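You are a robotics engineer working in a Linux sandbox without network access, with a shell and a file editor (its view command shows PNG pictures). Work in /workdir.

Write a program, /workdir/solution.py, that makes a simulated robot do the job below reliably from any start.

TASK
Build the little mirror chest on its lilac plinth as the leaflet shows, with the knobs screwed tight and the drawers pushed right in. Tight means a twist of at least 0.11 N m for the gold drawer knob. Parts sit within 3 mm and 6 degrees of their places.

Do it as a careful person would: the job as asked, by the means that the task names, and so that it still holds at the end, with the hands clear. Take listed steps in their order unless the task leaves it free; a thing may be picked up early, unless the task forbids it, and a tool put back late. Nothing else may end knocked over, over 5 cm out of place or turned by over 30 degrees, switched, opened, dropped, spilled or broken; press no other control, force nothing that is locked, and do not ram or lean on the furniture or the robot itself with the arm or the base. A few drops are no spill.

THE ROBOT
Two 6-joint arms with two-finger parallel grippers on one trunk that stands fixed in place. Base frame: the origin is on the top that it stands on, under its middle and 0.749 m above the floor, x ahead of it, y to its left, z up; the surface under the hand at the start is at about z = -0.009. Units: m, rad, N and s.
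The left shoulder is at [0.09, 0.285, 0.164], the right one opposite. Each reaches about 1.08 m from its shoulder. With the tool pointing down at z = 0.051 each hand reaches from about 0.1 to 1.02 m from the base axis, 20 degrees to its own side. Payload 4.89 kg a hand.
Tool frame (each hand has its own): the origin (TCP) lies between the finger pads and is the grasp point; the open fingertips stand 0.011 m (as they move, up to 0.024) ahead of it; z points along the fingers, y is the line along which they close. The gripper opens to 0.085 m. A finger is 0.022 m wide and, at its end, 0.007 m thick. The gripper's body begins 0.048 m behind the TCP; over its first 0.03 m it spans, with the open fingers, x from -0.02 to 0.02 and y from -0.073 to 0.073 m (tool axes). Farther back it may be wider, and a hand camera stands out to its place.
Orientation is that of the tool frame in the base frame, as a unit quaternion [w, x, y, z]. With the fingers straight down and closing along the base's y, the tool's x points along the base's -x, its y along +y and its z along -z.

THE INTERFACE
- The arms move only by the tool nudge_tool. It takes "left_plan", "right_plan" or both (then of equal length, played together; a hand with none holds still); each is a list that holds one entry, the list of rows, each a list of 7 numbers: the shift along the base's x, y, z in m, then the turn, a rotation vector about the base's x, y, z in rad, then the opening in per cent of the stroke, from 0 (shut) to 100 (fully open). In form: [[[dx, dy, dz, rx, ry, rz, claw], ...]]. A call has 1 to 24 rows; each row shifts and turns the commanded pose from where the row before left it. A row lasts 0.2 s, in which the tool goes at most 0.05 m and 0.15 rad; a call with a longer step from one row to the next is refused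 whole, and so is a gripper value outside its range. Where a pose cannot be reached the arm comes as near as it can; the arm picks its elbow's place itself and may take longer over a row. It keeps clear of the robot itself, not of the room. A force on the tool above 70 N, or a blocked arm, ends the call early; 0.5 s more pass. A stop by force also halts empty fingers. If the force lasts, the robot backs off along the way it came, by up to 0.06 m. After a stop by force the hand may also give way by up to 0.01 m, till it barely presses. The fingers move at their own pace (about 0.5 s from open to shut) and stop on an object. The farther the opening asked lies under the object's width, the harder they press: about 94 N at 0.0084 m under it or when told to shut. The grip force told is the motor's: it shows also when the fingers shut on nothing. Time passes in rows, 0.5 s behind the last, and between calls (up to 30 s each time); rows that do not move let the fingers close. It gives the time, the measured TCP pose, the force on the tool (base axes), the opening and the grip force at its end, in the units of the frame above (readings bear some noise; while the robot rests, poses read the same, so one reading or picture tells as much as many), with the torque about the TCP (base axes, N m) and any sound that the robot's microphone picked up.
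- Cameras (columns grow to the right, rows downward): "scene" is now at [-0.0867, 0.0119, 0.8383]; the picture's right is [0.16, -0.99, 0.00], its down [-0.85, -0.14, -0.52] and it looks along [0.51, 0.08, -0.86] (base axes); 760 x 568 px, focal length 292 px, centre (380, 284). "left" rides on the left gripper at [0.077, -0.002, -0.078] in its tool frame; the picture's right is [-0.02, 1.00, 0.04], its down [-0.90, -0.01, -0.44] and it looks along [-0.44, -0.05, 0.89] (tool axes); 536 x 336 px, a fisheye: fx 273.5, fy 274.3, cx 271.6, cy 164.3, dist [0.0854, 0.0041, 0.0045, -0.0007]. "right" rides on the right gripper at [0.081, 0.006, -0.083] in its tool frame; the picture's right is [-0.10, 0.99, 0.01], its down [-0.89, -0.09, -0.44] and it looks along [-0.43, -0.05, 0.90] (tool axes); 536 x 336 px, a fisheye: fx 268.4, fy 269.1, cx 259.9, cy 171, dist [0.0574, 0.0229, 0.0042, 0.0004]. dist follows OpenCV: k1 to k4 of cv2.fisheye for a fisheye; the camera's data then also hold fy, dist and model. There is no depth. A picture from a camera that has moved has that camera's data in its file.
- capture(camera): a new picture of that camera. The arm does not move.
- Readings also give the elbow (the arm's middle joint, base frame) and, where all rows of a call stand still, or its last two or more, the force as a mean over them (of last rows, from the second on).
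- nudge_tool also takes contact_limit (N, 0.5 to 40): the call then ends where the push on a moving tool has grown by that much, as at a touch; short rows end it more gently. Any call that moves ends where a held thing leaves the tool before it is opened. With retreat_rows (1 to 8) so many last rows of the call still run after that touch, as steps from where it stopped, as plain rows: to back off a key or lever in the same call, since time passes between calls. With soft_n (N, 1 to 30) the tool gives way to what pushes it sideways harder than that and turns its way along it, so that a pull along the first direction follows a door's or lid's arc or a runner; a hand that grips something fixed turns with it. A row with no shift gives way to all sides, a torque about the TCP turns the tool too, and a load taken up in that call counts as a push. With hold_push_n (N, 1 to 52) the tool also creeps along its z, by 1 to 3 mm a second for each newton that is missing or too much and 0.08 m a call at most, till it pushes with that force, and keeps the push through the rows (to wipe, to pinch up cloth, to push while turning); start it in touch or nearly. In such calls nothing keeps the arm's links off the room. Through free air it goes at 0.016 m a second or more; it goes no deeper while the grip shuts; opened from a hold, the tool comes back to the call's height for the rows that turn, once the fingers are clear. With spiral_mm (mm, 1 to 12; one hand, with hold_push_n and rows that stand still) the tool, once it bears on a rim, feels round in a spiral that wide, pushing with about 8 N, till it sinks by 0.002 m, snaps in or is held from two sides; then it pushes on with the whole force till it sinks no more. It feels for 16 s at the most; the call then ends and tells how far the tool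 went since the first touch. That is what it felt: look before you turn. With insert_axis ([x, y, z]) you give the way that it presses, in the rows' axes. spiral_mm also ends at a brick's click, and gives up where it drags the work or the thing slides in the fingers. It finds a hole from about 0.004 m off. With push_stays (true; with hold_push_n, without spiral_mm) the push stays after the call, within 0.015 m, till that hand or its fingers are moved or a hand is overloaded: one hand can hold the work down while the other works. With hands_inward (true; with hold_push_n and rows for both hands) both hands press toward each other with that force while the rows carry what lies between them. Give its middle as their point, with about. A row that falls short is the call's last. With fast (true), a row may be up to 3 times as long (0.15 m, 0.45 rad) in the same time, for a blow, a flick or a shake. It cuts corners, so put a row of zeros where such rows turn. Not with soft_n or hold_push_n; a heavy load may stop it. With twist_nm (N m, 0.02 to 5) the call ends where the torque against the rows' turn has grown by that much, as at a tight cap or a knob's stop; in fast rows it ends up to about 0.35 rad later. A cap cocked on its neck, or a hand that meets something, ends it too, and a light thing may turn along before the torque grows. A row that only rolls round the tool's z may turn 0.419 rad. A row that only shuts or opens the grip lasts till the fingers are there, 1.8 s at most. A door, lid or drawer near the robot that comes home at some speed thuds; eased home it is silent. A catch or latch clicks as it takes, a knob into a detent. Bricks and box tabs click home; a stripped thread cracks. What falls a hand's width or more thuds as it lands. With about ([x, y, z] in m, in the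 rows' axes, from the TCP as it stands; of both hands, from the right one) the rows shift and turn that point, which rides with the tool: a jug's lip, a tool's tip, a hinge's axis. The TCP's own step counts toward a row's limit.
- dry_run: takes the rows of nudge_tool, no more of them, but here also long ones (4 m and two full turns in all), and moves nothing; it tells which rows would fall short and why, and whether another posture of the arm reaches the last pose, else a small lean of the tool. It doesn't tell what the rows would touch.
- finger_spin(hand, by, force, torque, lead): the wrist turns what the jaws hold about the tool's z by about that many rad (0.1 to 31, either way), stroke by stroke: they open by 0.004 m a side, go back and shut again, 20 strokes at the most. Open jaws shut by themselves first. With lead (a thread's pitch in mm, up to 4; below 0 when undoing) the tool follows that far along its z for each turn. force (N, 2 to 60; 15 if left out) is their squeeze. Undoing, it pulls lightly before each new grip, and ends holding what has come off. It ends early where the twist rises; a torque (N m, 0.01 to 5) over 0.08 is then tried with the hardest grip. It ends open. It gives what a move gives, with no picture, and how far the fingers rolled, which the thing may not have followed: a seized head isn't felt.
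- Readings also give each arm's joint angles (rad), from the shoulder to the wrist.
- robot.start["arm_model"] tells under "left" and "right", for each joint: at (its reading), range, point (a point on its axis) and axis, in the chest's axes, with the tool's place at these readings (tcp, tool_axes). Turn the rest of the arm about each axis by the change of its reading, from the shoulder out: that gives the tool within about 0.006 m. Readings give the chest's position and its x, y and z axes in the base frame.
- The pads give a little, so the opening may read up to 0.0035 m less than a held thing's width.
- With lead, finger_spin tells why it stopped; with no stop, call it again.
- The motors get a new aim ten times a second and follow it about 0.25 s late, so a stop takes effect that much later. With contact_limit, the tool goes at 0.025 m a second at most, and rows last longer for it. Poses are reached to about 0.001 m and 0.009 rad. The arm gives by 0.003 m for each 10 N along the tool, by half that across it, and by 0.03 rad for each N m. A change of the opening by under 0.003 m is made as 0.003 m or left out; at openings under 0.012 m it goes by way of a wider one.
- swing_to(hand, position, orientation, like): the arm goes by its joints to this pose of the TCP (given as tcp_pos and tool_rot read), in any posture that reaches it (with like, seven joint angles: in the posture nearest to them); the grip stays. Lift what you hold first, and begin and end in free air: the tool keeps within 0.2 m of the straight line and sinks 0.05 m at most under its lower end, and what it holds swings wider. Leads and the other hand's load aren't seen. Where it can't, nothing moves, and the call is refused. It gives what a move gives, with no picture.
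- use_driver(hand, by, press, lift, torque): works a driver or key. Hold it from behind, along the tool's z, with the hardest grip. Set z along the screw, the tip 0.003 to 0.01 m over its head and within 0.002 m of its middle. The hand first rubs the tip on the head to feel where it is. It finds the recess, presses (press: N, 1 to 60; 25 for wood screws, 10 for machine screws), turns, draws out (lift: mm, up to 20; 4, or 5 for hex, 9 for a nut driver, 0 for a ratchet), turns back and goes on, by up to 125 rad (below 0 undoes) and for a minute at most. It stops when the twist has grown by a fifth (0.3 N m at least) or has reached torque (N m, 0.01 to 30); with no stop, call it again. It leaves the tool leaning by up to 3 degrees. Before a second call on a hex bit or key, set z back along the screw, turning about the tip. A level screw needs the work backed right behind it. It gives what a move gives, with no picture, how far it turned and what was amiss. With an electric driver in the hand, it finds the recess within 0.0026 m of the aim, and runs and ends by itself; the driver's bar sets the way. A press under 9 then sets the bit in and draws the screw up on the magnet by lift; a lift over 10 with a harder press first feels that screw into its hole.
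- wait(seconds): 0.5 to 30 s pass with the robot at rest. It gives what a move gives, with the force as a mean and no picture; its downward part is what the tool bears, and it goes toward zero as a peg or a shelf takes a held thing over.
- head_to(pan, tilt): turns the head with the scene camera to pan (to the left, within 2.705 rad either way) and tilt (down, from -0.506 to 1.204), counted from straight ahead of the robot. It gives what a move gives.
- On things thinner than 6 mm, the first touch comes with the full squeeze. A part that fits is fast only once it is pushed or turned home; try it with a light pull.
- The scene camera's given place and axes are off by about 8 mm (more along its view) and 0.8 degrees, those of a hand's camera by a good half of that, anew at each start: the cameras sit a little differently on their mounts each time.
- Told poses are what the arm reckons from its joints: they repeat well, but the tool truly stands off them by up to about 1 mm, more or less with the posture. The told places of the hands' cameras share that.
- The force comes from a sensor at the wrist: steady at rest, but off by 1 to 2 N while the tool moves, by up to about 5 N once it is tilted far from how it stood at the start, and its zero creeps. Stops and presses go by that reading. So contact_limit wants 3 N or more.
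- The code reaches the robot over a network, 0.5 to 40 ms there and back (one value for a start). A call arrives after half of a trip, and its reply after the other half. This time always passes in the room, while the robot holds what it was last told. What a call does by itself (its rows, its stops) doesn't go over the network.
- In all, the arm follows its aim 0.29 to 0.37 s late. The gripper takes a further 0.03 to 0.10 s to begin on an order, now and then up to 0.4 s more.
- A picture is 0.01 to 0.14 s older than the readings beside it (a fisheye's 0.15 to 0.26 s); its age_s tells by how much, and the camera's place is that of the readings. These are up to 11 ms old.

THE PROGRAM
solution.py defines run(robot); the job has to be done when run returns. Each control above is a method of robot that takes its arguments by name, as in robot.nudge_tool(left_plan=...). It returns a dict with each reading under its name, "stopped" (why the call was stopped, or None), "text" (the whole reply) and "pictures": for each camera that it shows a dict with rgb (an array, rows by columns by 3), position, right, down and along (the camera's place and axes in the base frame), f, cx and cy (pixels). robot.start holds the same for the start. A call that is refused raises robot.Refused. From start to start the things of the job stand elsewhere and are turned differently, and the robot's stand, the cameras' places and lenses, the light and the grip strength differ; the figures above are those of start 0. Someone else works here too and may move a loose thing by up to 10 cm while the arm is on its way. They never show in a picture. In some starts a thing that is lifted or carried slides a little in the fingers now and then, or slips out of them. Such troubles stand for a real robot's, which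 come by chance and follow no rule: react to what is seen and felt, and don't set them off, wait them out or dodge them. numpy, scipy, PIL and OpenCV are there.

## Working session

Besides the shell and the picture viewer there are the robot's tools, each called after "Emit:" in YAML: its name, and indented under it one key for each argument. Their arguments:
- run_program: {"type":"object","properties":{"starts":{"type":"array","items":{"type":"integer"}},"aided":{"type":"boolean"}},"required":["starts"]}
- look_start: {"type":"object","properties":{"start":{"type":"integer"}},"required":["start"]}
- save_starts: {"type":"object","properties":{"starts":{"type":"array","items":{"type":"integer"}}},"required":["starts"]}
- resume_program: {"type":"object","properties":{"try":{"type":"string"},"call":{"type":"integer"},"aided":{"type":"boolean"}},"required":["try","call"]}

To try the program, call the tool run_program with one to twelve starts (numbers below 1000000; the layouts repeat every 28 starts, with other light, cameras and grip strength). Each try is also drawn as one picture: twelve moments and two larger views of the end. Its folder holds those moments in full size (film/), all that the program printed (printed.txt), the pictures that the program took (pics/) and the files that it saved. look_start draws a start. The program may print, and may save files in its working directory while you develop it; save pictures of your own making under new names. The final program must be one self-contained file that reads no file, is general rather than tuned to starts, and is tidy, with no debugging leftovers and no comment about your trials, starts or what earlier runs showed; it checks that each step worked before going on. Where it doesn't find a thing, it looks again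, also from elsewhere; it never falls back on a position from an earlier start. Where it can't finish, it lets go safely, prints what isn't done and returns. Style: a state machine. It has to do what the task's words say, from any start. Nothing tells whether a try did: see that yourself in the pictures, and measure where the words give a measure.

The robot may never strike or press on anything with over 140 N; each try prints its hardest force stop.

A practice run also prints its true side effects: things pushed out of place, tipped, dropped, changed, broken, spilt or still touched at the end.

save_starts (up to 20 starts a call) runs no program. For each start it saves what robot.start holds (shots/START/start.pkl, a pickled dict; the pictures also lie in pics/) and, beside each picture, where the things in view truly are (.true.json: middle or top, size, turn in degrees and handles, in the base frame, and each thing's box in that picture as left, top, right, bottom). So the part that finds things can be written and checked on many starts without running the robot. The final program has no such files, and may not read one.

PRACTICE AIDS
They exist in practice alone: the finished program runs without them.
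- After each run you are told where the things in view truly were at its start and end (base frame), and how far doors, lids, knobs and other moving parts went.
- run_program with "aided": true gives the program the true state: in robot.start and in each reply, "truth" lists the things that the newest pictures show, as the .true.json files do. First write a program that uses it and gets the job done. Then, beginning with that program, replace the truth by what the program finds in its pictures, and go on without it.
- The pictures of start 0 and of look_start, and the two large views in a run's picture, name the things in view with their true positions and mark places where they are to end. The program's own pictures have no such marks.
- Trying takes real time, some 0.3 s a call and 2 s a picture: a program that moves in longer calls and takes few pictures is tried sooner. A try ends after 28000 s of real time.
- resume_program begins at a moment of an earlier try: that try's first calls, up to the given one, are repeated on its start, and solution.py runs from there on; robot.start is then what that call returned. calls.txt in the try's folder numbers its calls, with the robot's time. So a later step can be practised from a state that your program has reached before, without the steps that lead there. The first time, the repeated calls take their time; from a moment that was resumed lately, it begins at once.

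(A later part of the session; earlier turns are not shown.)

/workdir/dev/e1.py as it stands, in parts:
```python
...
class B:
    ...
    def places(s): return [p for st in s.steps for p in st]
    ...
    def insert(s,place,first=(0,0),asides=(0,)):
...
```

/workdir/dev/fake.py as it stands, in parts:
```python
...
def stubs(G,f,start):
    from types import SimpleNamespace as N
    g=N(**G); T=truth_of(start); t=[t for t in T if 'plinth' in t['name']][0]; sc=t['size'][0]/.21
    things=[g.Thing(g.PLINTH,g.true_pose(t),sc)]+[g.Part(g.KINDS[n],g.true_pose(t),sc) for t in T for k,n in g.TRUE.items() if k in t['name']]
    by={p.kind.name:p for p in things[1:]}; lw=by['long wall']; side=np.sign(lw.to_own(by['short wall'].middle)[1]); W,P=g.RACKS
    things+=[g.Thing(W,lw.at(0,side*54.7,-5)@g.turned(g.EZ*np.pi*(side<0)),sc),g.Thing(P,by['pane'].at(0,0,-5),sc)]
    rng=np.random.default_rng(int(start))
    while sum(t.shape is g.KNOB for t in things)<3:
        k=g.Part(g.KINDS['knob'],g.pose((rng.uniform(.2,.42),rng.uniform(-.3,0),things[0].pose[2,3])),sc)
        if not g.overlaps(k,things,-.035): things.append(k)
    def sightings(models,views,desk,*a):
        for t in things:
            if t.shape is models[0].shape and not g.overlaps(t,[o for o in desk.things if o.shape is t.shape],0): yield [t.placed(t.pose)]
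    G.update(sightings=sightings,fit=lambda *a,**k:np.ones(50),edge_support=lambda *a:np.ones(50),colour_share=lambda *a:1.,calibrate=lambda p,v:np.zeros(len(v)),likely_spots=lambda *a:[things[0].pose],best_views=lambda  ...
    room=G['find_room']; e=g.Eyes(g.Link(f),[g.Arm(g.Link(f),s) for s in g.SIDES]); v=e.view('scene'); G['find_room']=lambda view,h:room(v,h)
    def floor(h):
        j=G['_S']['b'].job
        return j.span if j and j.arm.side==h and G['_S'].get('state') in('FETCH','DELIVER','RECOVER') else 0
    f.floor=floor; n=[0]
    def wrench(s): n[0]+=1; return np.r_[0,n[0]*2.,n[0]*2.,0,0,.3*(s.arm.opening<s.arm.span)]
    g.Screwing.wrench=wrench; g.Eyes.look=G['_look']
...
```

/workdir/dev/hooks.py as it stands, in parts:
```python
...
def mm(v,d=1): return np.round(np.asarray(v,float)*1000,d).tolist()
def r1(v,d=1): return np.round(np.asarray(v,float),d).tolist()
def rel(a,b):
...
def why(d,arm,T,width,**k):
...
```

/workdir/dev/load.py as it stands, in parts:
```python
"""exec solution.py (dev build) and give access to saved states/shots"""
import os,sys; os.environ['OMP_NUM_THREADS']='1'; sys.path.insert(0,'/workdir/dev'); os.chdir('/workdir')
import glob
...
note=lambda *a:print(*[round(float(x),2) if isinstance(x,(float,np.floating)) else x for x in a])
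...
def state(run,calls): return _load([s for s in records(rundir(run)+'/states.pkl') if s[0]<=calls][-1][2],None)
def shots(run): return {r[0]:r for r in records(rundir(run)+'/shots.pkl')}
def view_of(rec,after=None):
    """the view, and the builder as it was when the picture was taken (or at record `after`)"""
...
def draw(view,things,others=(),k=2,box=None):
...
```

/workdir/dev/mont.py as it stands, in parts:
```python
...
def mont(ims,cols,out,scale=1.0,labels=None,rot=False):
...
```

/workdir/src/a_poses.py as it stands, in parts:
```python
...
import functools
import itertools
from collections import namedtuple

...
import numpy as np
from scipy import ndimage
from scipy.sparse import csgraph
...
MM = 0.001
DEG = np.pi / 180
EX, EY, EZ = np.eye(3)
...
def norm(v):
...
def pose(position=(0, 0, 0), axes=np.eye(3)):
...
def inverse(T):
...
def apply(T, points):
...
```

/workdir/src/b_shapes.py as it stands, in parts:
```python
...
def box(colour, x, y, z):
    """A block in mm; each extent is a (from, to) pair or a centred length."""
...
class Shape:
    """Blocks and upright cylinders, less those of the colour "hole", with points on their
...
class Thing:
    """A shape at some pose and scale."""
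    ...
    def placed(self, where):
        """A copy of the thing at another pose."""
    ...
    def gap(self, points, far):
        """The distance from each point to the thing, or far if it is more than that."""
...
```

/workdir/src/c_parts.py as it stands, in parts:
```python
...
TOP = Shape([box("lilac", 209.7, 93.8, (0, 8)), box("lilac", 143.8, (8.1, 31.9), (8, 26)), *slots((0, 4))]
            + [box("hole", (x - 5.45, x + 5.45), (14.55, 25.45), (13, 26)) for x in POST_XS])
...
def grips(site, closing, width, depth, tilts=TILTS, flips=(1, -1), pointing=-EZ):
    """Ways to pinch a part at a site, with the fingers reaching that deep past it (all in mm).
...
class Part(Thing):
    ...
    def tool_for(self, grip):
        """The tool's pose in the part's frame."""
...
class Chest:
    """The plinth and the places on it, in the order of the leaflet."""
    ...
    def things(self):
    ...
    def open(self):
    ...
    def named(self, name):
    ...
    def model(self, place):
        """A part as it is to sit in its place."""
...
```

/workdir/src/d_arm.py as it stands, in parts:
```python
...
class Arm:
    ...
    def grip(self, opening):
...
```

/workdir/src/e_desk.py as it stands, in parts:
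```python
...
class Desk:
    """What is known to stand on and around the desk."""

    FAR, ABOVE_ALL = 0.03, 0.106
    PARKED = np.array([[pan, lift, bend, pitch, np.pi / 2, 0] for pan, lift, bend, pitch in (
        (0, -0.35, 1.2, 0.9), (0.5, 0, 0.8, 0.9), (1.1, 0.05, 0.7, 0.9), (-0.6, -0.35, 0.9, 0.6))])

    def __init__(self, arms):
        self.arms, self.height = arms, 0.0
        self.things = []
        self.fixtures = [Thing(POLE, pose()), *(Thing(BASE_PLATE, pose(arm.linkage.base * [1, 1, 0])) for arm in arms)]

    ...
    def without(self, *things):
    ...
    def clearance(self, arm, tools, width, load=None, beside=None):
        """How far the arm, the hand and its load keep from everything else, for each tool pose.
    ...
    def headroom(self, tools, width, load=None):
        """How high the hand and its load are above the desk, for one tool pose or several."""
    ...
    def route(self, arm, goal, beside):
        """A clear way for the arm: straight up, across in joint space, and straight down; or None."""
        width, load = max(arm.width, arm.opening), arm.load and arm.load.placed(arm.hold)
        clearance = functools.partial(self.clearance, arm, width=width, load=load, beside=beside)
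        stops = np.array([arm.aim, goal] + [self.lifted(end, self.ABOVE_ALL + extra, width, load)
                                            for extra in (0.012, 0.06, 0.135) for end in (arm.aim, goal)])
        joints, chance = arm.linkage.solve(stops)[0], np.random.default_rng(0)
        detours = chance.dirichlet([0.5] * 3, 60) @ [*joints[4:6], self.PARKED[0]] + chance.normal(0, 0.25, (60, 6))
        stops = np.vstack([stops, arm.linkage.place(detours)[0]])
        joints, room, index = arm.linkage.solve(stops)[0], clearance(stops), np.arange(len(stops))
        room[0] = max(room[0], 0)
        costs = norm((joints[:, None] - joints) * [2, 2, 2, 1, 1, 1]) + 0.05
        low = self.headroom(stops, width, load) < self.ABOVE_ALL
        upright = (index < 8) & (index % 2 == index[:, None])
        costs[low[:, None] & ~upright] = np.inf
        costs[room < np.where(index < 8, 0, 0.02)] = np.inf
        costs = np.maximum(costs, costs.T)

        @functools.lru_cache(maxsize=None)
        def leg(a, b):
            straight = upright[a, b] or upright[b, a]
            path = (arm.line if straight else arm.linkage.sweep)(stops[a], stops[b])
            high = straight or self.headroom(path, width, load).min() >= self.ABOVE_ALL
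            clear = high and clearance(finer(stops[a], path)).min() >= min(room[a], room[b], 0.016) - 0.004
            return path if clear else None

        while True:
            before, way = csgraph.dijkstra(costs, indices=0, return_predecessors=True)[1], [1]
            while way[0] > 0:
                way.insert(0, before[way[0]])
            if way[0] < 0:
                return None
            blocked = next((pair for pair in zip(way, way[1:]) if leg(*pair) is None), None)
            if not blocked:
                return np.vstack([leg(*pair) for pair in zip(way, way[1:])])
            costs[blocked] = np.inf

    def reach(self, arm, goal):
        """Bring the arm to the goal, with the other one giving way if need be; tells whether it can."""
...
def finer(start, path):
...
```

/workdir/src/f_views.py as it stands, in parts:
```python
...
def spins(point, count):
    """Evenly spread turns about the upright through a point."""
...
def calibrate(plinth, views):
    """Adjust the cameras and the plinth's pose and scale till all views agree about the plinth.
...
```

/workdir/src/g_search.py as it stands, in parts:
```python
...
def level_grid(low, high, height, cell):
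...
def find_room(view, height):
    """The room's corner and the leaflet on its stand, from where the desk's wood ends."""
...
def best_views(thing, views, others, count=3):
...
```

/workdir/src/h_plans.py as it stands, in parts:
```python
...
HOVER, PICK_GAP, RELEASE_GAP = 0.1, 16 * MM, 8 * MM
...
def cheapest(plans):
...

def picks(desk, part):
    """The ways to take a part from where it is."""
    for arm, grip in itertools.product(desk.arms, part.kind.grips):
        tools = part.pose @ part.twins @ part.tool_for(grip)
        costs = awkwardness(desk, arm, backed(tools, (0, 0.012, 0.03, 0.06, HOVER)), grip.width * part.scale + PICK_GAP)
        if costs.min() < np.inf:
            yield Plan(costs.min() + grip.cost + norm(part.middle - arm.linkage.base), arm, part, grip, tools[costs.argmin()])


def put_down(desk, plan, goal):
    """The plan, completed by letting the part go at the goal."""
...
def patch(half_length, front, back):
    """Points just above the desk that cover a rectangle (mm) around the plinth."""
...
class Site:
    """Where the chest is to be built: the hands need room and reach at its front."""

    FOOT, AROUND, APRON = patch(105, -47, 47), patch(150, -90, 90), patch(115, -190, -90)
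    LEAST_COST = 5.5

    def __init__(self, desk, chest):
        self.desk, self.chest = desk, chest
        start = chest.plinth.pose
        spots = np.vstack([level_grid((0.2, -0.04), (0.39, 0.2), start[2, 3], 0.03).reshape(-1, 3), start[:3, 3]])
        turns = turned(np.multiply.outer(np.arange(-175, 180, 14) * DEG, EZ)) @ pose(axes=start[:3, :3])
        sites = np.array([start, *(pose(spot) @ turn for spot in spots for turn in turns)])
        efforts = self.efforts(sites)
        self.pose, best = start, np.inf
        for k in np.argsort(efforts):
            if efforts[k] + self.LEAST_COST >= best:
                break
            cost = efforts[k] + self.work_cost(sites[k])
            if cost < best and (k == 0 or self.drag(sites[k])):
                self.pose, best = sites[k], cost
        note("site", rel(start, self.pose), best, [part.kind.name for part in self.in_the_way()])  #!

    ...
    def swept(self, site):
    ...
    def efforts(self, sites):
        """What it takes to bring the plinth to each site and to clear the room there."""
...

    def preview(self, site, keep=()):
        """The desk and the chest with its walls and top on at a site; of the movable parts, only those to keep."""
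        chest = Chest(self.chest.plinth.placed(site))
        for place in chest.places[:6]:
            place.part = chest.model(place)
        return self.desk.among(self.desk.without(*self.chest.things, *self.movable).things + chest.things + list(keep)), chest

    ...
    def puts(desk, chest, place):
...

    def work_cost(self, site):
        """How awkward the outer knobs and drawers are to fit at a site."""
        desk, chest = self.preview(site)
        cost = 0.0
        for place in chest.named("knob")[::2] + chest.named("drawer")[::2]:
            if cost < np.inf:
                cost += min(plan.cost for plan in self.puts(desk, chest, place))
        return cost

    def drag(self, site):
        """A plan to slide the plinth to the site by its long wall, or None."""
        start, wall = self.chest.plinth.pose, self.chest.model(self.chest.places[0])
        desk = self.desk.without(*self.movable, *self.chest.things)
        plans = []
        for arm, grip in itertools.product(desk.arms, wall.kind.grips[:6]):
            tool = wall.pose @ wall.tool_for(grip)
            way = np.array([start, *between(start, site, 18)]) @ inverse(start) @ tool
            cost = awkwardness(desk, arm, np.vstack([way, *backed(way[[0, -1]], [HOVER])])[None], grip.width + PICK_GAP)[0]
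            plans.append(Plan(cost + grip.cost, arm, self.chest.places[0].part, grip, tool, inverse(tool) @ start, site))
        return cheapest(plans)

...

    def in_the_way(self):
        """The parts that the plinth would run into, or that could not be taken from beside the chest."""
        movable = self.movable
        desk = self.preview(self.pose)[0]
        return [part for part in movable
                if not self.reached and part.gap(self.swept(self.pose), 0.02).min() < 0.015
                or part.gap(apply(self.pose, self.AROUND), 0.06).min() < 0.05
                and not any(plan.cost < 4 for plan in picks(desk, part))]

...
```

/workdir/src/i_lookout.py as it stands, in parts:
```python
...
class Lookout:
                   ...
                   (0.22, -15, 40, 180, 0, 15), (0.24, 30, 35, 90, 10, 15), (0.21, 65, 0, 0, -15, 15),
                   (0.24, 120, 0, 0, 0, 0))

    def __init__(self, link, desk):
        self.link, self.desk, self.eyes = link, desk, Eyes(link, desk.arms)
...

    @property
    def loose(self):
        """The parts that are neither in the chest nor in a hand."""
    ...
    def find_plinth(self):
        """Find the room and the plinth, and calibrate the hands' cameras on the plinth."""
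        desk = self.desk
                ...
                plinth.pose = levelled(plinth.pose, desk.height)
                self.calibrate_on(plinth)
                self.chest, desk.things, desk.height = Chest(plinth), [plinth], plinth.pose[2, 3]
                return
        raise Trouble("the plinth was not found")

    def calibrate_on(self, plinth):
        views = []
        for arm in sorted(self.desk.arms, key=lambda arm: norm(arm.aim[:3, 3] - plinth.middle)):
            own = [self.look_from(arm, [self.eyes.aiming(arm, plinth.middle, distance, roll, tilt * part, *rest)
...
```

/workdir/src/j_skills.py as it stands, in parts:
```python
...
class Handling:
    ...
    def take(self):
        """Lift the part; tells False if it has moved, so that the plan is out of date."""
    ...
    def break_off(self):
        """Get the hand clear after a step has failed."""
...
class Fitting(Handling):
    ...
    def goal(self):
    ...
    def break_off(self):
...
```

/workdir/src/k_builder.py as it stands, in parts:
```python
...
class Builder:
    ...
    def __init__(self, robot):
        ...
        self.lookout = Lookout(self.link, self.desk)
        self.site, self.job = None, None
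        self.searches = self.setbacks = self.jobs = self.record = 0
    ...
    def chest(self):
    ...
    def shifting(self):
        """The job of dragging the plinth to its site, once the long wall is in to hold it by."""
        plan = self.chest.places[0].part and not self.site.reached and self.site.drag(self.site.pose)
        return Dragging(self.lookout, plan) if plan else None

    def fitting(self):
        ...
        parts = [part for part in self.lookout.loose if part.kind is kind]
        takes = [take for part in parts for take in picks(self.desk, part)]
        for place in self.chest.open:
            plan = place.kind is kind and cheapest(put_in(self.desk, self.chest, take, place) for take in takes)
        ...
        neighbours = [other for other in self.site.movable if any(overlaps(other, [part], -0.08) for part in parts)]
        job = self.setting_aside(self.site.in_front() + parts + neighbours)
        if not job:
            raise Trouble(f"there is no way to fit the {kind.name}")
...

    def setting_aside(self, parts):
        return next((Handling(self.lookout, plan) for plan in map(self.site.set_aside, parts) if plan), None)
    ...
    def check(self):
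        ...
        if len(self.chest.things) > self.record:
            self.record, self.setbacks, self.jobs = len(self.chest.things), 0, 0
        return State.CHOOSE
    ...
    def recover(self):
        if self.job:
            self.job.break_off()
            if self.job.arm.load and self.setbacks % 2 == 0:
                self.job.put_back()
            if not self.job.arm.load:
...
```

View /workdir/my/v.png

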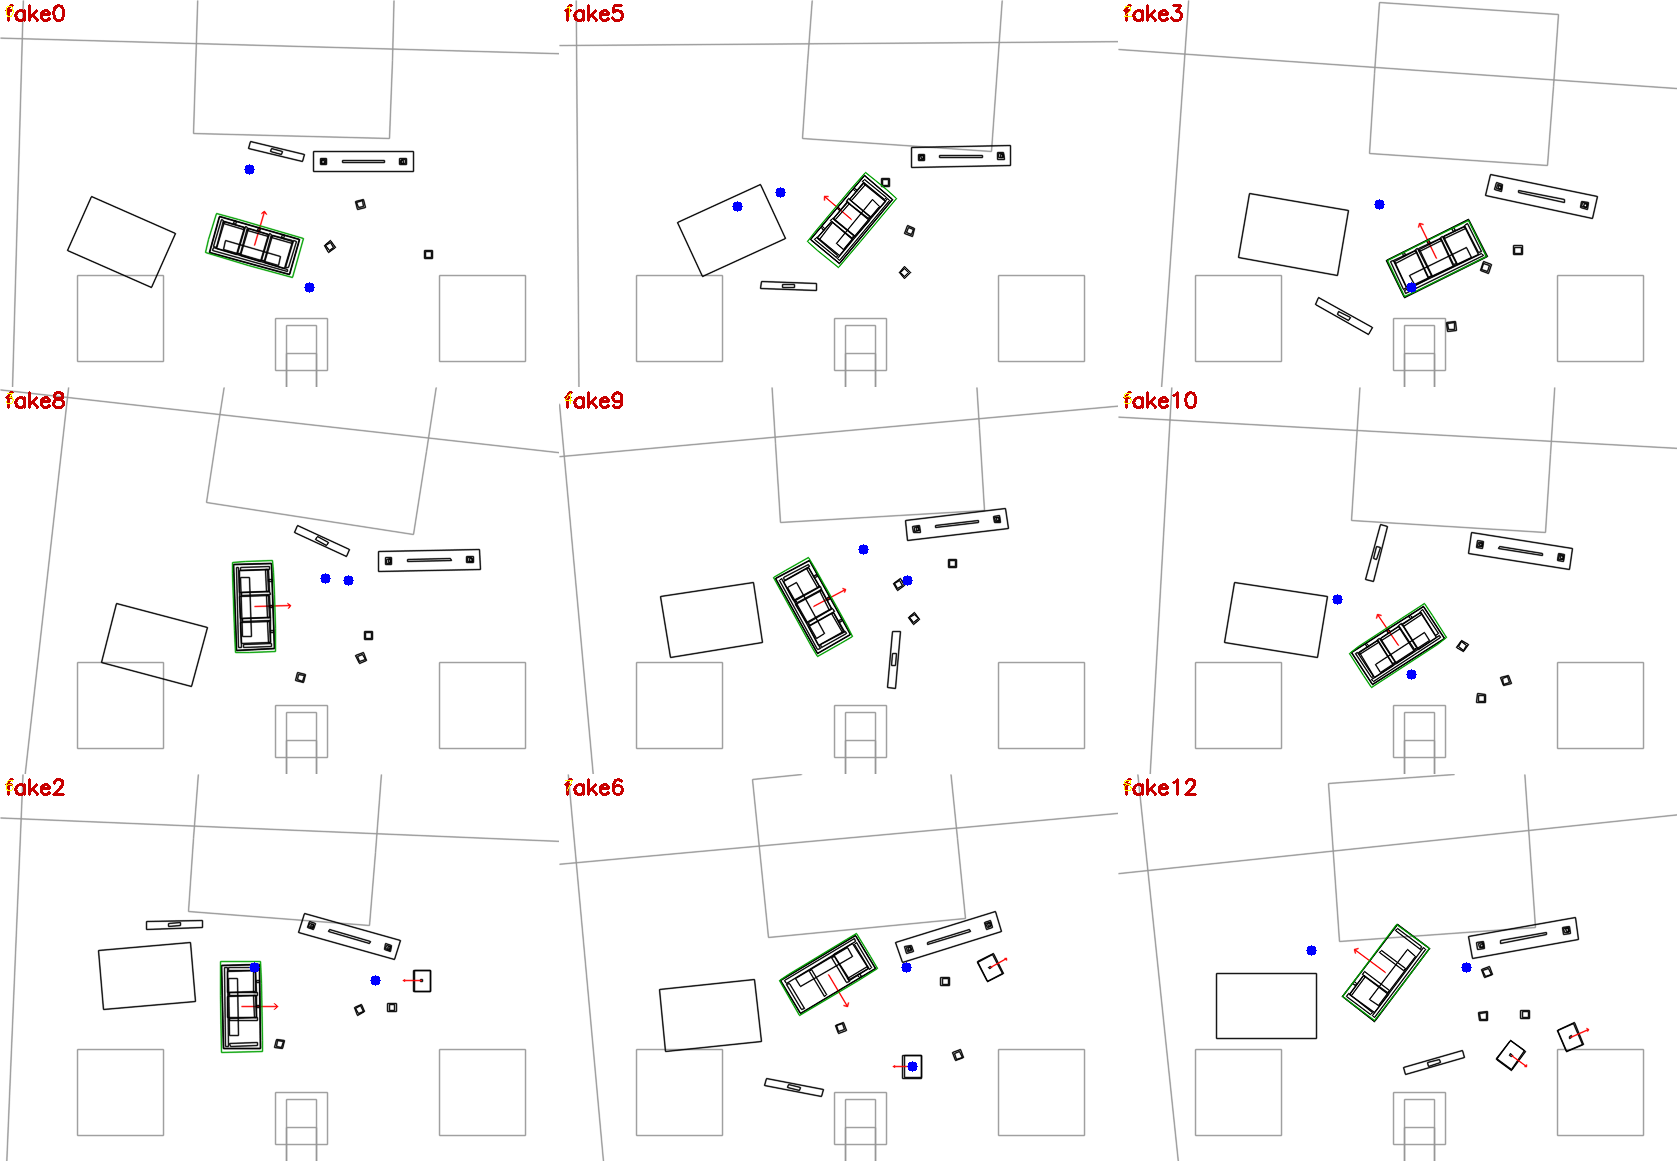

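```bash
cd /workdir && cat > /tmp/d1.py <<'EOF'
import sys; sys.path.insert(0,'/workdir/dev')
from load import *
for r in ('fake8','fake0','fake3'):
    b=state(r,9999); d=b.desk; c=b.chest; print(r,c.scale,[l.strip() for l in open(f'runs/{r}/log.txt') if 'site' in l][:1])
    takes=[t for p in b.lookout.loose if p.kind.name=='knob' for t in picks(d,p)]
    print([(t.arm.side[0],round(t.grip.tilt/DEG),round(t.cost,1)) for t in takes])
    p=[p for p in b.lookout.loose if p.kind.name=='knob'][0]
    for g in p.kind.grips: print(round(g.tilt/DEG),mm(d.headroom(p.pose@p.tool_for(g),g.width*p.scale+PICK_GAP)),mm(d.headroom(p.pose@p.tool_for(g),g.width*p.scale)))
    for pl in c.named('knob'): print([(q.arm.side[0],round(q.cost,1)) for q in Site.puts(d,c,pl)])
EOF
python3 /tmp/d1.py
```

```text
fake8 0.9476190476190477 ["82 #82 site [-77.0, -1.7, 0.0, 0.0, 0.0, 91.0] 8.51 ['rail', 'knob']"]
[]
55 0.2 -0.4
45 0.4 -0.4
0 1.0 -0.2
[('l', inf), ('l', inf), ('l', inf), ('r', 1.5), ('r', 2.1), ('r', inf)]
[('l', inf), ('l', inf), ('l', inf), ('r', 1.5), ('r', 2.1), ('r', inf)]
[('l', inf), ('l', inf), ('l', inf), ('r', 1.5), ('r', 2.3), ('r', inf)]
fake0 0.9238095238095239 ["83 #83 site [-13.7, 24.6, 0.0, 0.0, 0.0, 7.0] 8.3 ['knob']"]
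[]
55 -5.9 -6.5
45 -5.7 -6.5
0 -5.2 -6.3
[('l', inf), ('l', inf), ('l', inf), ('r', 3.6), ('r', 1.9), ('r', inf)]
[('l', inf), ('l', inf), ('l', inf), ('r', 1.1), ('r', inf), ('r', inf)]
[('l', 8.1), ('l', inf), ('l', inf), ('r', 1.2), ('r', inf), ('r', inf)]
fake3 1.019047619047619 ["82 #83 site [63.4, 48.0, 0.0, 0.0, 0.0, -77.0] 12.61 ['drawer', 'knob', 'knob']"]
[]
55 -1.5 -2.3
45 -1.4 -2.3
0 -0.8 -2.0
[('l', 2.4), ('l', inf), ('l', inf), ('r', 8.3), ('r', inf), ('r', inf)]
[('l', 1.2), ('l', 1.9), ('l', inf), ('r', inf), ('r', 5.2), ('r', inf)]
[('l', 1.2), ('l', 1.9), ('l', inf), ('r', inf), ('r', inf), ('r', inf)]
```

```bash
cd /workdir && python3 - <<'EOF'
p='/workdir/dev/fake.py'; s=open(p).read()
s=s.replace("calibrate=lambda p,v:np.zeros(len(v))","calibrate=lambda p,v:setattr(p,'pose',things[0].pose) or np.zeros(len(v))")
open(p,'w').write(s)
EOF
cat > dev/fakes.sh <<'EOF'
#!/bin/bash
# run the stand-in on several starts, two at a time
cd /workdir; python3 dev/build.py dev
echo "$@" | tr ' ' '\n' | xargs -P2 -I{} sh -c 'python3 dev/fake.py {} > /tmp/f{}.txt 2>&1'
for s in "$@"; do echo "$(tail -1 /tmp/f$s.txt) | $(grep -h ' plan ' runs/fake$s/log.txt | awk '$4=="Handling"{printf "%s ",$5} $4=="Dragging"{printf "DRAG "}') | $(head -n -1 /tmp/f$s.txt | uniq -c | cut -c7-62 | tr '\n' ';')"; done
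EOF
chmod +x dev/fakes.sh; dev/fakes.sh 0 5 3 8 9 10 14 15 16 17 18 19; grep -E " plan |site" runs/fake2/log.txt | cut -c1-100 | head -22
```

```text
start 0 t 801 calls 530 pics 116 cpu 33 | DRAG drawer rail knob drawer  | 1 The chest is built.;
start 5 t 733 calls 491 pics 110 cpu 49 | knob DRAG  | 1 The chest is built.;
start 3 t 476 calls 323 pics 80 cpu 72 | DRAG  | 9 FETCH: the left arm has no clear way;1 Not done: a knob is not fitted; a knob is not fitted; ;
start 8 t 794 calls 516 pics 114 cpu 36 | DRAG rail knob drawer  | 1 The chest is built.;
start 9 t 745 calls 490 pics 110 cpu 35 | DRAG drawer  | 1 The chest is built.;
start 10 t 757 calls 500 pics 111 cpu 78 | drawer DRAG rail  | 1 The chest is built.;
start 14 t 676 calls 464 pics 104 cpu 45 | drawer DRAG drawer knob knob drawer drawer drawer drawer drawer drawer drawer drawer drawer drawer drawer drawer drawer  | 1 Not done: a drawer is not fitted; a knob is not fitted;
start 15 t 707 calls 474 pics 105 cpu 41 | DRAG knob knob  | 9 CHOOSE: there is no way to fit the rail;1 Not done: a rail is not fitted.;
start 16 t 819 calls 528 pics 116 cpu 32 | DRAG rail knob drawer drawer  | 1 The chest is built.;
start 17 t 728 calls 474 pics 108 cpu 26 | DRAG  | 1 The chest is built.;
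start 18 t 763 calls 502 pics 112 cpu 26 | DRAG rail drawer  | 1 The chest is built.;
start 19 t 394 calls 249 pics 67 cpu 20 | drawer knob DRAG  | 2 DELIVER: the right arm has no clear way;1 RECOVER: the right arm has no clear way;1 DELIVER: the right arm has no clear way;1 RECOVER: the right arm has no clear way;1 DELIVER: the right arm has no clear way;1 RECOVER: the right arm has no clear way;1 DELIVER: the right arm has no clear way;1 RECOVER: the right arm has no clear way;1 Not done: a drawer is not fitted; a drawer is not fitt;
   82 #82 site [-21.0, -66.0, 0.0, 0.0, 0.0, 91.0] 9.77 ['rail', 'knob']
   82 #82 plan Seating long wall left 3.51 tilt 0.0
  111 #105 plan Dragging long wall right 1.05 tilt 0.0
  136 #119 plan Seating short wall right 3.12 tilt 0.0
  157 #140 plan Seating short wall right 3.23 tilt 0.0
  181 #161 plan Seating short wall right 3.81 tilt 0.0
  204 #182 plan Seating short wall left 4.54 tilt 15.0
  231 #204 plan Seating top left 3.57 tilt 0.0
  270 #238 plan Sliding drawer left 3.36 tilt 45.0
  302 #264 plan Pushing drawer left 1.76 tilt 45.0
  311 #273 plan Sliding drawer left 4.44 tilt 45.0
  342 #298 plan Pushing drawer left 1.75 tilt 45.0
  351 #307 plan Handling drawer right 2.88 tilt 45.0
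  377 #323 plan Handling drawer right 2.9 tilt 45.0
  394 #338 plan Handling drawer right 2.9 tilt 45.0
  411 #353 plan Handling drawer right 2.9 tilt 45.0
  429 #368 plan Handling drawer right 2.9 tilt 45.0
  446 #383 plan Handling drawer right 2.9 tilt 45.0
  463 #398 plan Handling drawer right 2.9 tilt 45.0
  481 #413 plan Handling drawer right 2.9 tilt 45.0
  498 #428 plan Handling drawer right 2.9 tilt 45.0
  515 #443 plan Handling drawer right 2.9 tilt 45.0
```

```bash
cd /workdir && for s in 3 19 1; do grep -B2 -m1 "no way" runs/fake$s/log.txt | cut -c1-150; done; cat > /tmp/d1.py <<'EOF'
import sys; sys.path.insert(0,'/workdir/dev')
from load import *
for r in ('fake14','fake2','fake6','fake12'):
    b=state(r,9999); d=b.desk; c=b.chest; pl=c.open[0]; print(r)
    for p in [p for p in b.lookout.loose if p.kind is pl.kind][:1]:
        print(' takes',[(t.arm.side[0],[g is t.grip for g in p.kind.grips].index(True),round(t.cost,1)) for t in picks(d,p)])
    print(' puts',[(q.arm.side[0],[g is q.grip for g in p.kind.grips].index(True),round(q.cost,1)) for q in Site.puts(d,c,pl) if q.cost<99])
    d2,c2=b.site.preview(b.site.pose); P=[q for q in Site.puts(d2,c2,c2.places[c.places.index(pl)]) if q.cost<99]
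    print(' preview',[(q.arm.side[0],[g is q.grip for g in p.kind.grips].index(True),round(q.cost,1),why(d,q.arm,q.goal@pose(EZ*.028)@inverse(q.hold),.054*c.scale+.008)) for q in P][:8])
b=state('fake15',9999); d=b.desk; p=b.lookout.loose[0]
print([why(d,a,p.pose@t@p.tool_for(g),.034) for a in d.arms for g in p.kind.grips[::2] for t in p.twins])
print(list(picks(d,p))[:1] and 'has picks',[round(q.cost,1) for q in Site.puts(d,b.chest,b.chest.open[0])])
EOF
python3 /tmp/d1.py; python3 dev/top.py fake14 fake15 fake3 fake19 fake1
```

```text
  455 #388 plan Screwing knob left 4.99 tilt 45.0
  455 #388 == FETCH
  459 #389 no way arm-other[30] 10
  391 #314   grip 53.2 53.2 [0.0, 0.0, 0.0]
  392 #315 == DELIVER
  392 #315 no way top[0] 13
  693 #550 plan Seating post right 2.99 tilt 0.0
  693 #550 == FETCH
  695 #551 no way rack/plinth[0] 30
fake14
 takes [('l', 0, 2.7), ('l', 1, 2.1), ('l', 2, 3.2), ('l', 3, 2.8), ('l', 4, 3.8), ('l', 5, 3.0), ('l', 6, 3.8), ('l', 7, 3.4), ('l', 10, 2.3), ('l', 11, 2.5), ('l', 14, 3.0), ('l', 15, 3.5), ('r', 0, 2.3), ('r', 1, 2.3), ('r', 2, 3.3), ('r', 3, 3.3), ('r', 4, 2.7), ('r', 5, 2.7), ('r', 6, 4.4), ('r', 7, 4.4), ('r', 8, 3.7), ('r', 9, 3.7), ('r', 10, 4.6), ('r', 11, 4.6), ('r', 13, 8.3), ('r', 14, 4.7), ('r', 15, 4.7)]
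 puts []
 preview [('l', 0, 6.9, 'rail[0] 7'), ('l', 1, 1.1, 'rail[0] 7'), ('l', 4, 6.6, 'rail[0] 7'), ('l', 5, 1.1, 'rail[0] 7'), ('l', 8, 4.9, 'rail[0] 7'), ('l', 9, 1.1, 'rail[0] 7'), ('r', 0, 1.7, 'rail[0] 7'), ('r', 1, 1.4, 'rail[0] 7')]
fake2
 takes [('l', 0, 2.3), ('l', 1, 2.1), ('l', 2, 2.9), ('l', 3, 2.7), ('l', 4, 3.1), ('l', 5, 2.9), ('l', 6, 3.5), ('l', 7, 3.3), ('l', 10, 2.0), ('l', 11, 2.2), ('l', 12, 3.8), ('l', 13, 3.8), ('l', 14, 3.0), ('l', 15, 3.2), ('r', 0, 1.7), ('r', 1, 1.7), ('r', 2, 2.4), ('r', 3, 2.4), ('r', 4, 2.6), ('r', 5, 2.6), ('r', 6, 3.2), ('r', 7, 3.2), ('r', 8, 3.8), ('r', 9, 4.0), ('r', 10, 2.5), ('r', 11, 2.5), ('r', 12, 3.9), ('r', 13, 3.9), ('r', 14, 3.1), ('r', 15, 3.1)]
 puts []
 preview [('l', 0, 2.2, 'short wall[0] 10'), ('l', 1, 1.1, 'short wall[0] 10'), ('l', 3, 1.1, 'short wall[0] 10'), ('l', 4, 1.8, 'short wall[0] 9'), ('l', 5, 1.1, 'short wall[0] 9'), ('l', 7, 1.1, 'short wall[0] 10'), ('l', 8, 1.5, 'short wall[0] 9'), ('l', 9, 1.2, 'short wall[0] 9')]
fake6
 takes [('l', 0, 3.3), ('l', 1, 3.3), ('l', 2, 3.1), ('l', 3, 2.9), ('l', 4, 8.8), ('l', 5, 8.7), ('l', 6, 3.7), ('l', 7, 3.3), ('l', 10, 1.8), ('l', 11, 2.6), ('l', 12, 2.8), ('l', 13, 4.1), ('l', 14, 2.9), ('l', 15, 3.4), ('r', 0, 1.9), ('r', 1, 3.9), ('r', 2, 2.4), ('r', 3, 3.4), ('r', 4, 3.1), ('r', 5, 7.8), ('r', 6, 3.0), ('r', 7, 3.5), ('r', 8, 4.0), ('r', 10, 2.3), ('r', 11, 2.3), ('r', 12, 6.6), ('r', 13, 6.6), ('r', 14, 2.9), ('r', 15, 2.8)]
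 puts []
 preview [('l', 4, 1.8, 'short wall[0] 9'), ('l', 5, 1.5, 'short wall[0] 9'), ('l', 8, 1.4, 'short wall[0] 8'), ('l', 9, 1.4, 'short wall[0] 8'), ('r', 4, 1.8, 'short wall[0] 9'), ('r', 5, 1.5, 'short wall[0] 9'), ('r', 8, 1.3, 'short wall[0] 8'), ('r', 9, 1.5, 'short wall[0] 8')]
fake12
 takes [('l', 6, 3.2), ('l', 10, 1.9), ('l', 11, 1.9), ('l', 12, 2.9), ('l', 13, 2.9), ('l', 14, 2.9), ('l', 15, 2.9), ('r', 10, 5.6), ('r', 11, 5.1), ('r', 12, 3.3), ('r', 13, 4.2)]
 puts []
 preview []
['leaflet[0] -14', 'leaflet[0] -14', 'leaflet[0] -16', 'leaflet[0] -10', 'leaflet[0] -10', 'leaflet[0] -16', 'leaflet[0] -21', 'leaflet[0] -12', 'leaflet[0] -12', 'leaflet[0] -21', 'leaflet[0] -14', 'leaflet[0] -14', 'leaflet[0] -16', 'leaflet[0] -10', 'leaflet[0] -10', 'leaflet[0] -16', 'leaflet[0] -21', 'leaflet[0] -12', 'leaflet[0] -12', 'leaflet[0] -21']
[] [1.3, 1.3, 1.2, 1.4, 1.4, 1.2, 1.2, 2.3, 2.3, 1.2, 1.1, 1.1, 1.1, 1.1, 1.1, 1.1, 1.1, 1.1, 1.1, 1.1]
```

View /workdir/my/v.png

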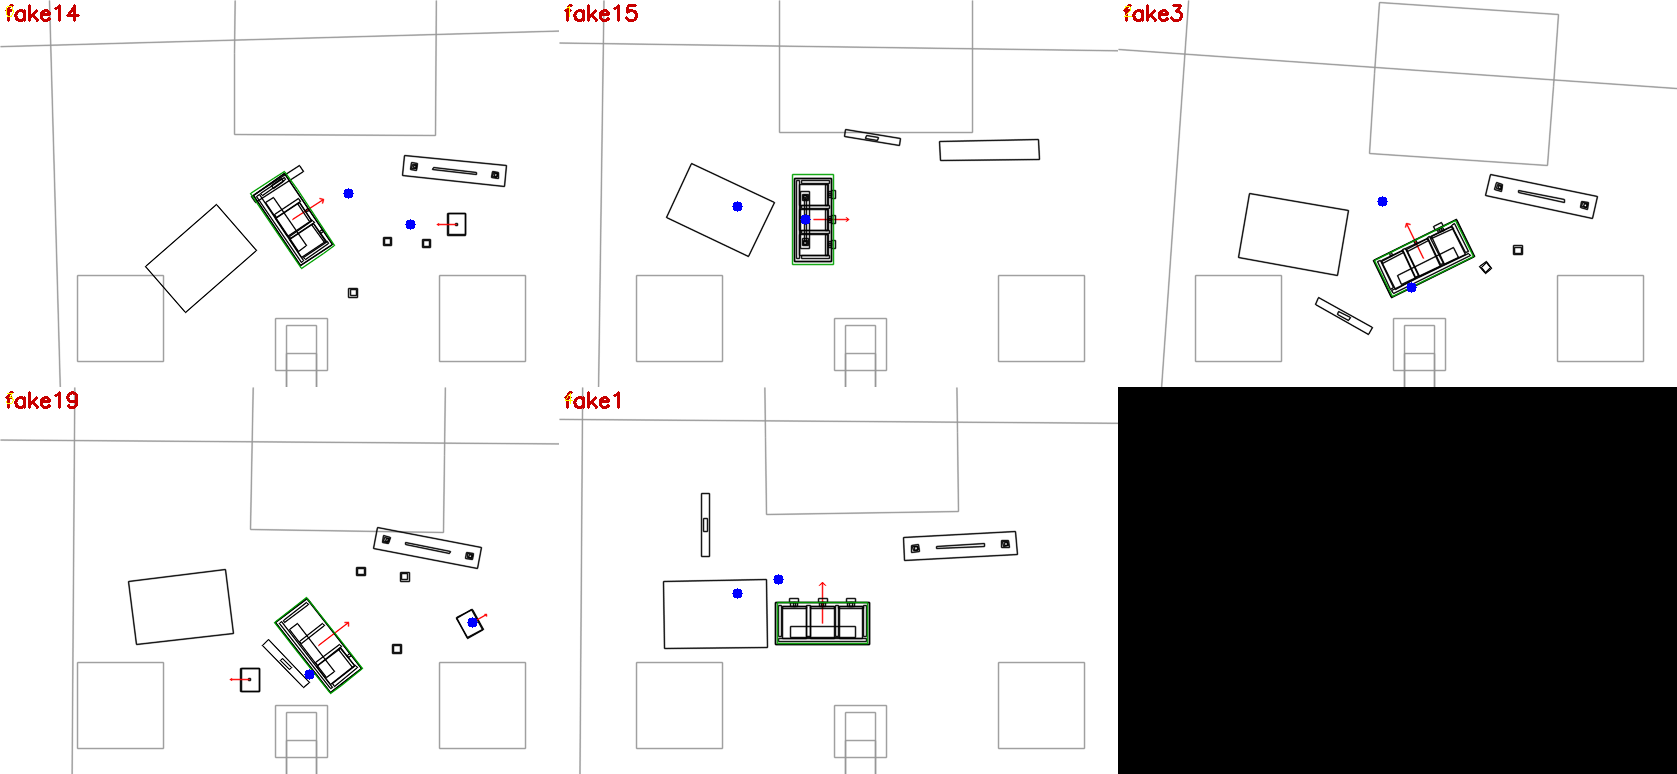

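```bash
cd /workdir && python3 - <<'EOF'
p='/workdir/src/h_plans.py'; s=open(p).read()
s=s.replace('''def picks(desk, part):
    """The ways to take a part from where it is."""
    for arm, grip in itertools.product(desk.arms, part.kind.grips):''','''def picks(desk, part, pairs=None):
    """The ways to take a part from where it is, with these pairs of an arm and a grip or with any."""
    for arm, grip in pairs or itertools.product(desk.arms, part.kind.grips):''')
a=s.index('        efforts = self.efforts(sites)'); b=s.index('    @property\n    def movable')
s=s[:a]+'''        queue = sorted((effort + self.LEAST_COST, k, False) for k, effort in enumerate(self.efforts(sites)))
        while queue and queue[0][0] < np.inf:
            cost, k, worked_out = heapq.heappop(queue)
            self.pose = sites[k]
            if not worked_out:
                heapq.heappush(queue, (cost - self.LEAST_COST + self.work_cost(), k, True))
            elif (self.reached or self.drag()) and all(map(self.set_aside, self.in_the_way())):
                note("site", rel(start, self.pose), cost, [part.kind.name for part in self.in_the_way()])  #!
                return
        note("site: none")  #!
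        self.pose = start

'''+s[b:]
s=s.replace('''    def preview(self, site, keep=()):
        """The desk and the chest with its walls and top on at a site; of the movable parts, only those to keep."""
        chest = Chest(self.chest.plinth.placed(site))''','''    def preview(self, keep=()):
        """The desk and the chest at the site with its walls and top on; of the movable parts, those to keep."""
        chest = Chest(self.chest.plinth.placed(self.pose))''')
s=s.replace('''    def work_cost(self, site):
        """How awkward the outer knobs and drawers are to fit at a site."""
        desk, chest = self.preview(site)''','''    def work_cost(self):
        """How awkward the outer knobs and drawers are to fit at the site."""
        desk, chest = self.preview()''')
s=s.replace('''    def drag(self, site):''','''    def drag(self):''').replace('''        start, wall = self.chest.plinth.pose, self.chest.model(self.chest.places[0])''','''        start, site, wall = self.chest.plinth.pose, self.pose, self.chest.model(self.chest.places[0])''')
a=s.index('    def in_the_way(self)')
s=s[:a]+'''    def in_the_path(self):
        """The parts that the plinth would run into."""
        return [part for part in self.movable if not self.reached and part.gap(self.swept(self.pose), 0.02).min() < 0.015]

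    def in_the_way(self):
        """The parts in the plinth's path, and those that could not be taken from beside the chest."""
        desk, around = self.preview()[0], apply(self.pose, self.AROUND)
        return self.in_the_path() + [part for part in self.movable if part.gap(around, 0.06).min() < 0.05
                                     and not any(plan.cost < self.HANDY for plan in picks(desk, part))]

    def in_front(self):
        """The parts in front of the chest, nearest first."""
        mouth = apply(self.pose, patch(105, -130, -60))
        gaps = {part: part.gap(mouth, 0.1).min() for part in self.movable}
        return [part for part in sorted(gaps, key=gaps.get) if gaps[part] < 0.1]

    def free_spots(self, part):
        """Poses in which the part could stand on the desk, clear of the work and the other things; best first."""
        cell, low = 0.01, np.array([-0.1, -0.55])
        grid = level_grid(low, (0.8, 0.7), self.desk.height + 6 * MM, cell)
        claimed = np.vstack([self.swept(self.pose), apply(self.pose, np.vstack([self.AROUND, self.APRON]))])
        room = np.min([spatial.KDTree(claimed).query(grid)[0],
                       *(thing.gap(grid, 0.06) for thing in self.desk.without(part).things + self.desk.fixtures)], 0)
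        spots = pose(level_grid((0.08, -0.4), (0.62, 0.5), self.desk.height, 0.035).reshape(-1, 1, 3))
        spots = (spots @ np.array(spins((0, 0, 0), 1 if part.kind.name == "knob" else 10))).reshape(-1, 4, 4)
        cells = np.round((apply(spots, part.shape.cover)[..., :2] - low) / cell).astype(int)
        gaps = room[cells[..., 0], cells[..., 1]].min(1)
        order = np.argsort(norm(spots[:, :3, 3] - part.middle) - 8 * gaps)
        return spots[order[gaps[order] > 0.02]]

    def set_aside(self, part):
        """A plan that puts the part on a free spot from which it can go on to its place, or None."""
        desk, chest = self.preview()
        place = next(place for place, real in zip(chest.places, self.chest.places) if real.kind is part.kind and not real.part)
        onward = sorted(self.puts(desk.without(place.part), chest, place), key=lambda plan: plan.cost + plan.grip.cost)
        onward = [(plan.arm, plan.grip) for plan in onward[:4] if plan.cost < np.inf]
        later = self.desk if part.shape is TOP else self.preview(self.movable)[0]
        takes = sorted(picks(self.desk, part), key=lambda plan: plan.cost)[:8]
        for spot in self.free_spots(part)[:200] if takes and onward else ():
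            if any(plan.cost - plan.grip.cost < self.HANDY for plan in picks(later.without(part), part.placed(spot), onward)):
                plan = cheapest(put_down(self.desk, take, spot) for take in takes)
                if plan:
                    return plan
        return None
'''
s=s.replace("    LEAST_COST = 5.5\n","    LEAST_COST, HANDY = 5.5, 4.0\n")
open(p,'w').write(s)

p='/workdir/src/a_poses.py'; s=open(p).read()
s=s.replace('import itertools\n','import heapq\nimport itertools\n').replace('from scipy import ndimage','from scipy import ndimage, spatial'); open(p,'w').write(s)

p='/workdir/src/e_desk.py'; s=open(p).read()
s=s.replace('''        costs[low[:, None] & ~upright] = np.inf
''','''        costs[low[:, None] & ~upright] += self.LOW_COST
''')
s=s.replace("    FAR, ABOVE_ALL = 0.03, 0.106","    FAR, ABOVE_ALL, LOW_COST = 0.03, 0.106, 50")
s=s.replace('''            straight = upright[a, b] or upright[b, a]
            path = (arm.line if straight else arm.linkage.sweep)(stops[a], stops[b])
            high = straight or self.headroom(path, width, load).min() >= self.ABOVE_ALL
            clear = high and clearance(finer(stops[a], path)).min() >= min(room[a], room[b], 0.016) - 0.004
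            return path if clear else None
''','''            """The path from one stop to another, and what it really costs."""
            path = (arm.line if upright[a, b] else arm.linkage.sweep)(stops[a], stops[b])
            if clearance(finer(stops[a], path)).min() < min(room[a], room[b], 0.016) - 0.004:
                return path, np.inf
            high = upright[a, b] or self.headroom(path, width, load).min() >= self.ABOVE_ALL
            return path, costs[a, b] if high else costs[a, b] % self.LOW_COST + self.LOW_COST
''')
s=s.replace("upright = (index < 8) & (index % 2 == index[:, None])","upright = (np.maximum(index, index[:, None]) < 8) & ((index + index[:, None]) % 2 == 0)")
s=s.replace('''        while True:
            before, way''','''        for _ in range(60):
            before, way''')
s=s.replace('''            if way[0] < 0:
                return None
            blocked = next((pair for pair in zip(way, way[1:]) if leg(*pair) is None), None)
            if not blocked:
                return np.vstack([leg(*pair) for pair in zip(way, way[1:])])
            costs[blocked] = np.inf
''','''            if way[0] < 0:
                break
            dearer = next((pair for pair in zip(way, way[1:]) if leg(*pair)[1] > costs[pair] + 1), None)
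            if not dearer:
                return np.vstack([leg(*pair)[0] for pair in zip(way, way[1:])])
            costs[dearer] = leg(*dearer)[1]
        return None
''')
s=s.replace('''"""A clear way for the arm: straight up, across in joint space, and straight down; or None."""''','''"""A clear way for the arm, or None. If it can, it goes straight up, across above all things, and down."""''')
open(p,'w').write(s)

p='/workdir/src/k_builder.py'; s=open(p).read()
s=s.replace('''        plan = self.chest.places[0].part and not self.site.reached and self.site.drag(self.site.pose)
''','''        site = self.site
        plan = self.chest.places[0].part and not site.reached and not site.in_the_path() and site.drag()
''')
s=s.replace('''        takes = [take for part in parts for take in picks(self.desk, part)]
''','''        takes = [take._replace(cost=take.cost + self.distrust(take)) for part in parts for take in picks(self.desk, part)]
''')
s=s.replace('''        job = self.setting_aside(self.site.in_front() + parts + neighbours)
''','''        room = cheapest(Site.puts(self.desk, self.chest, self.chest.open[0]))
        job = self.setting_aside(parts + neighbours if room and self.jobs < 3 else self.site.in_front() + parts + neighbours)
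''')
s=s.replace('''    def setting_aside(self''','''    def distrust(self, plan):
        """An extra cost for plans like those that have failed."""
        return sum((plan.arm is old.arm) * (1 + (plan.grip is old.grip) + (plan.part is old.part)) for old in self.failed)

    def setting_aside(self''')
s=s.replace("self.site, self.job = None, None","self.site, self.job, self.failed = None, None, []")
s=s.replace("self.record, self.setbacks, self.jobs = len(self.chest.things), 0, 0","self.record, self.setbacks, self.jobs, self.failed = len(self.chest.things), 0, 0, []")
s=s.replace('''        if self.job:
            self.job.break_off()
            if self.job.arm.load and self.setbacks''','''        if self.job:
            self.failed.append(self.job.plan)
            self.job.break_off()
            if self.job.arm.load and self.setbacks''')
open(p,'w').write(s)

p='/workdir/src/i_lookout.py'; s=open(p).read()
s=s.replace('''                self.calibrate_on(plinth)
                self.chest, desk.things, desk.height = Chest(plinth), [plinth], plinth.pose[2, 3]
''','''                self.calibrate_on(plinth, [scene])
                desk.things, desk.height = [plinth], plinth.pose[2, 3]
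                desk.fixtures[3:] = find_room(scene, desk.height)
                self.chest = Chest(plinth)
''')
s=s.replace('''    def calibrate_on(self, plinth):
        views = []
''','''    def calibrate_on(self, plinth, views):
''').replace("calibrate the hands' cameras on","calibrate the cameras on")
open(p,'w').write(s)
EOF
cat > /tmp/d2.py <<'EOF'
import sys; sys.path.insert(0,'/workdir/dev')
from load import *
ims=[]
for r in ('022_start23','022_start4','022_start13'):
    S=shots(r); ks=[k for k in S if k<84]; b=state(r,84); V=[]
    for k in ks:
        v,_=view_of(S[k]); v.camera=b.lookout.eyes.cameras[S[k][1]]; V.append(v)
    old=b.desk.fixtures[4]; print(r1(calibrate(b.chest.plinth,[V[0]]+V[2:16])[:3],2),rel(pose(),V[0].camera.mount))
    c,new=find_room(V[0],b.desk.height); print(rel(old.pose,new.pose),rel(b.desk.fixtures[3].pose,c.pose))
    lo,hi=new.shape.low/MM,new.shape.high/MM; T=Thing(Shape([box('white',(0,1),(lo[1]+12,hi[1]-12),(0,hi[2]))],8*MM),new.pose)
    for v in best_views(T,V[1:],(),2): ims.append(draw(v,[T],k=1))
mont(ims,3,'my/v.png',1,None,True)
EOF
python3 /tmp/d2.py
```

```text
[0.12, 0.12, 0.07] [-2.1, 0.3, 0.4, -0.4, -0.1, 0.8]
[-9.4, -0.0, -7.7, 0.0, 0.0, -0.0] [-3.5, 1.9, -2.0, 0.0, 0.0, -0.8]
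[0.12, 0.25, 0.1] [-1.6, -1.1, -6.8, -0.1, -0.4, -0.0]
[4.3, 3.5, 0.6, -0.2, 0.0, 0.3] [8.0, 20.0, -1.6, 0.0, 0.0, 0.0]
[0.06, 0.12, 0.16] [-0.2, 1.8, -4.5, -0.1, -0.4, -1.1]
[0.5, 7.0, -1.0, -0.4, 0.0, 0.7] [-18.3, 20.2, -1.2, 0.0, 0.0, 1.6]
```

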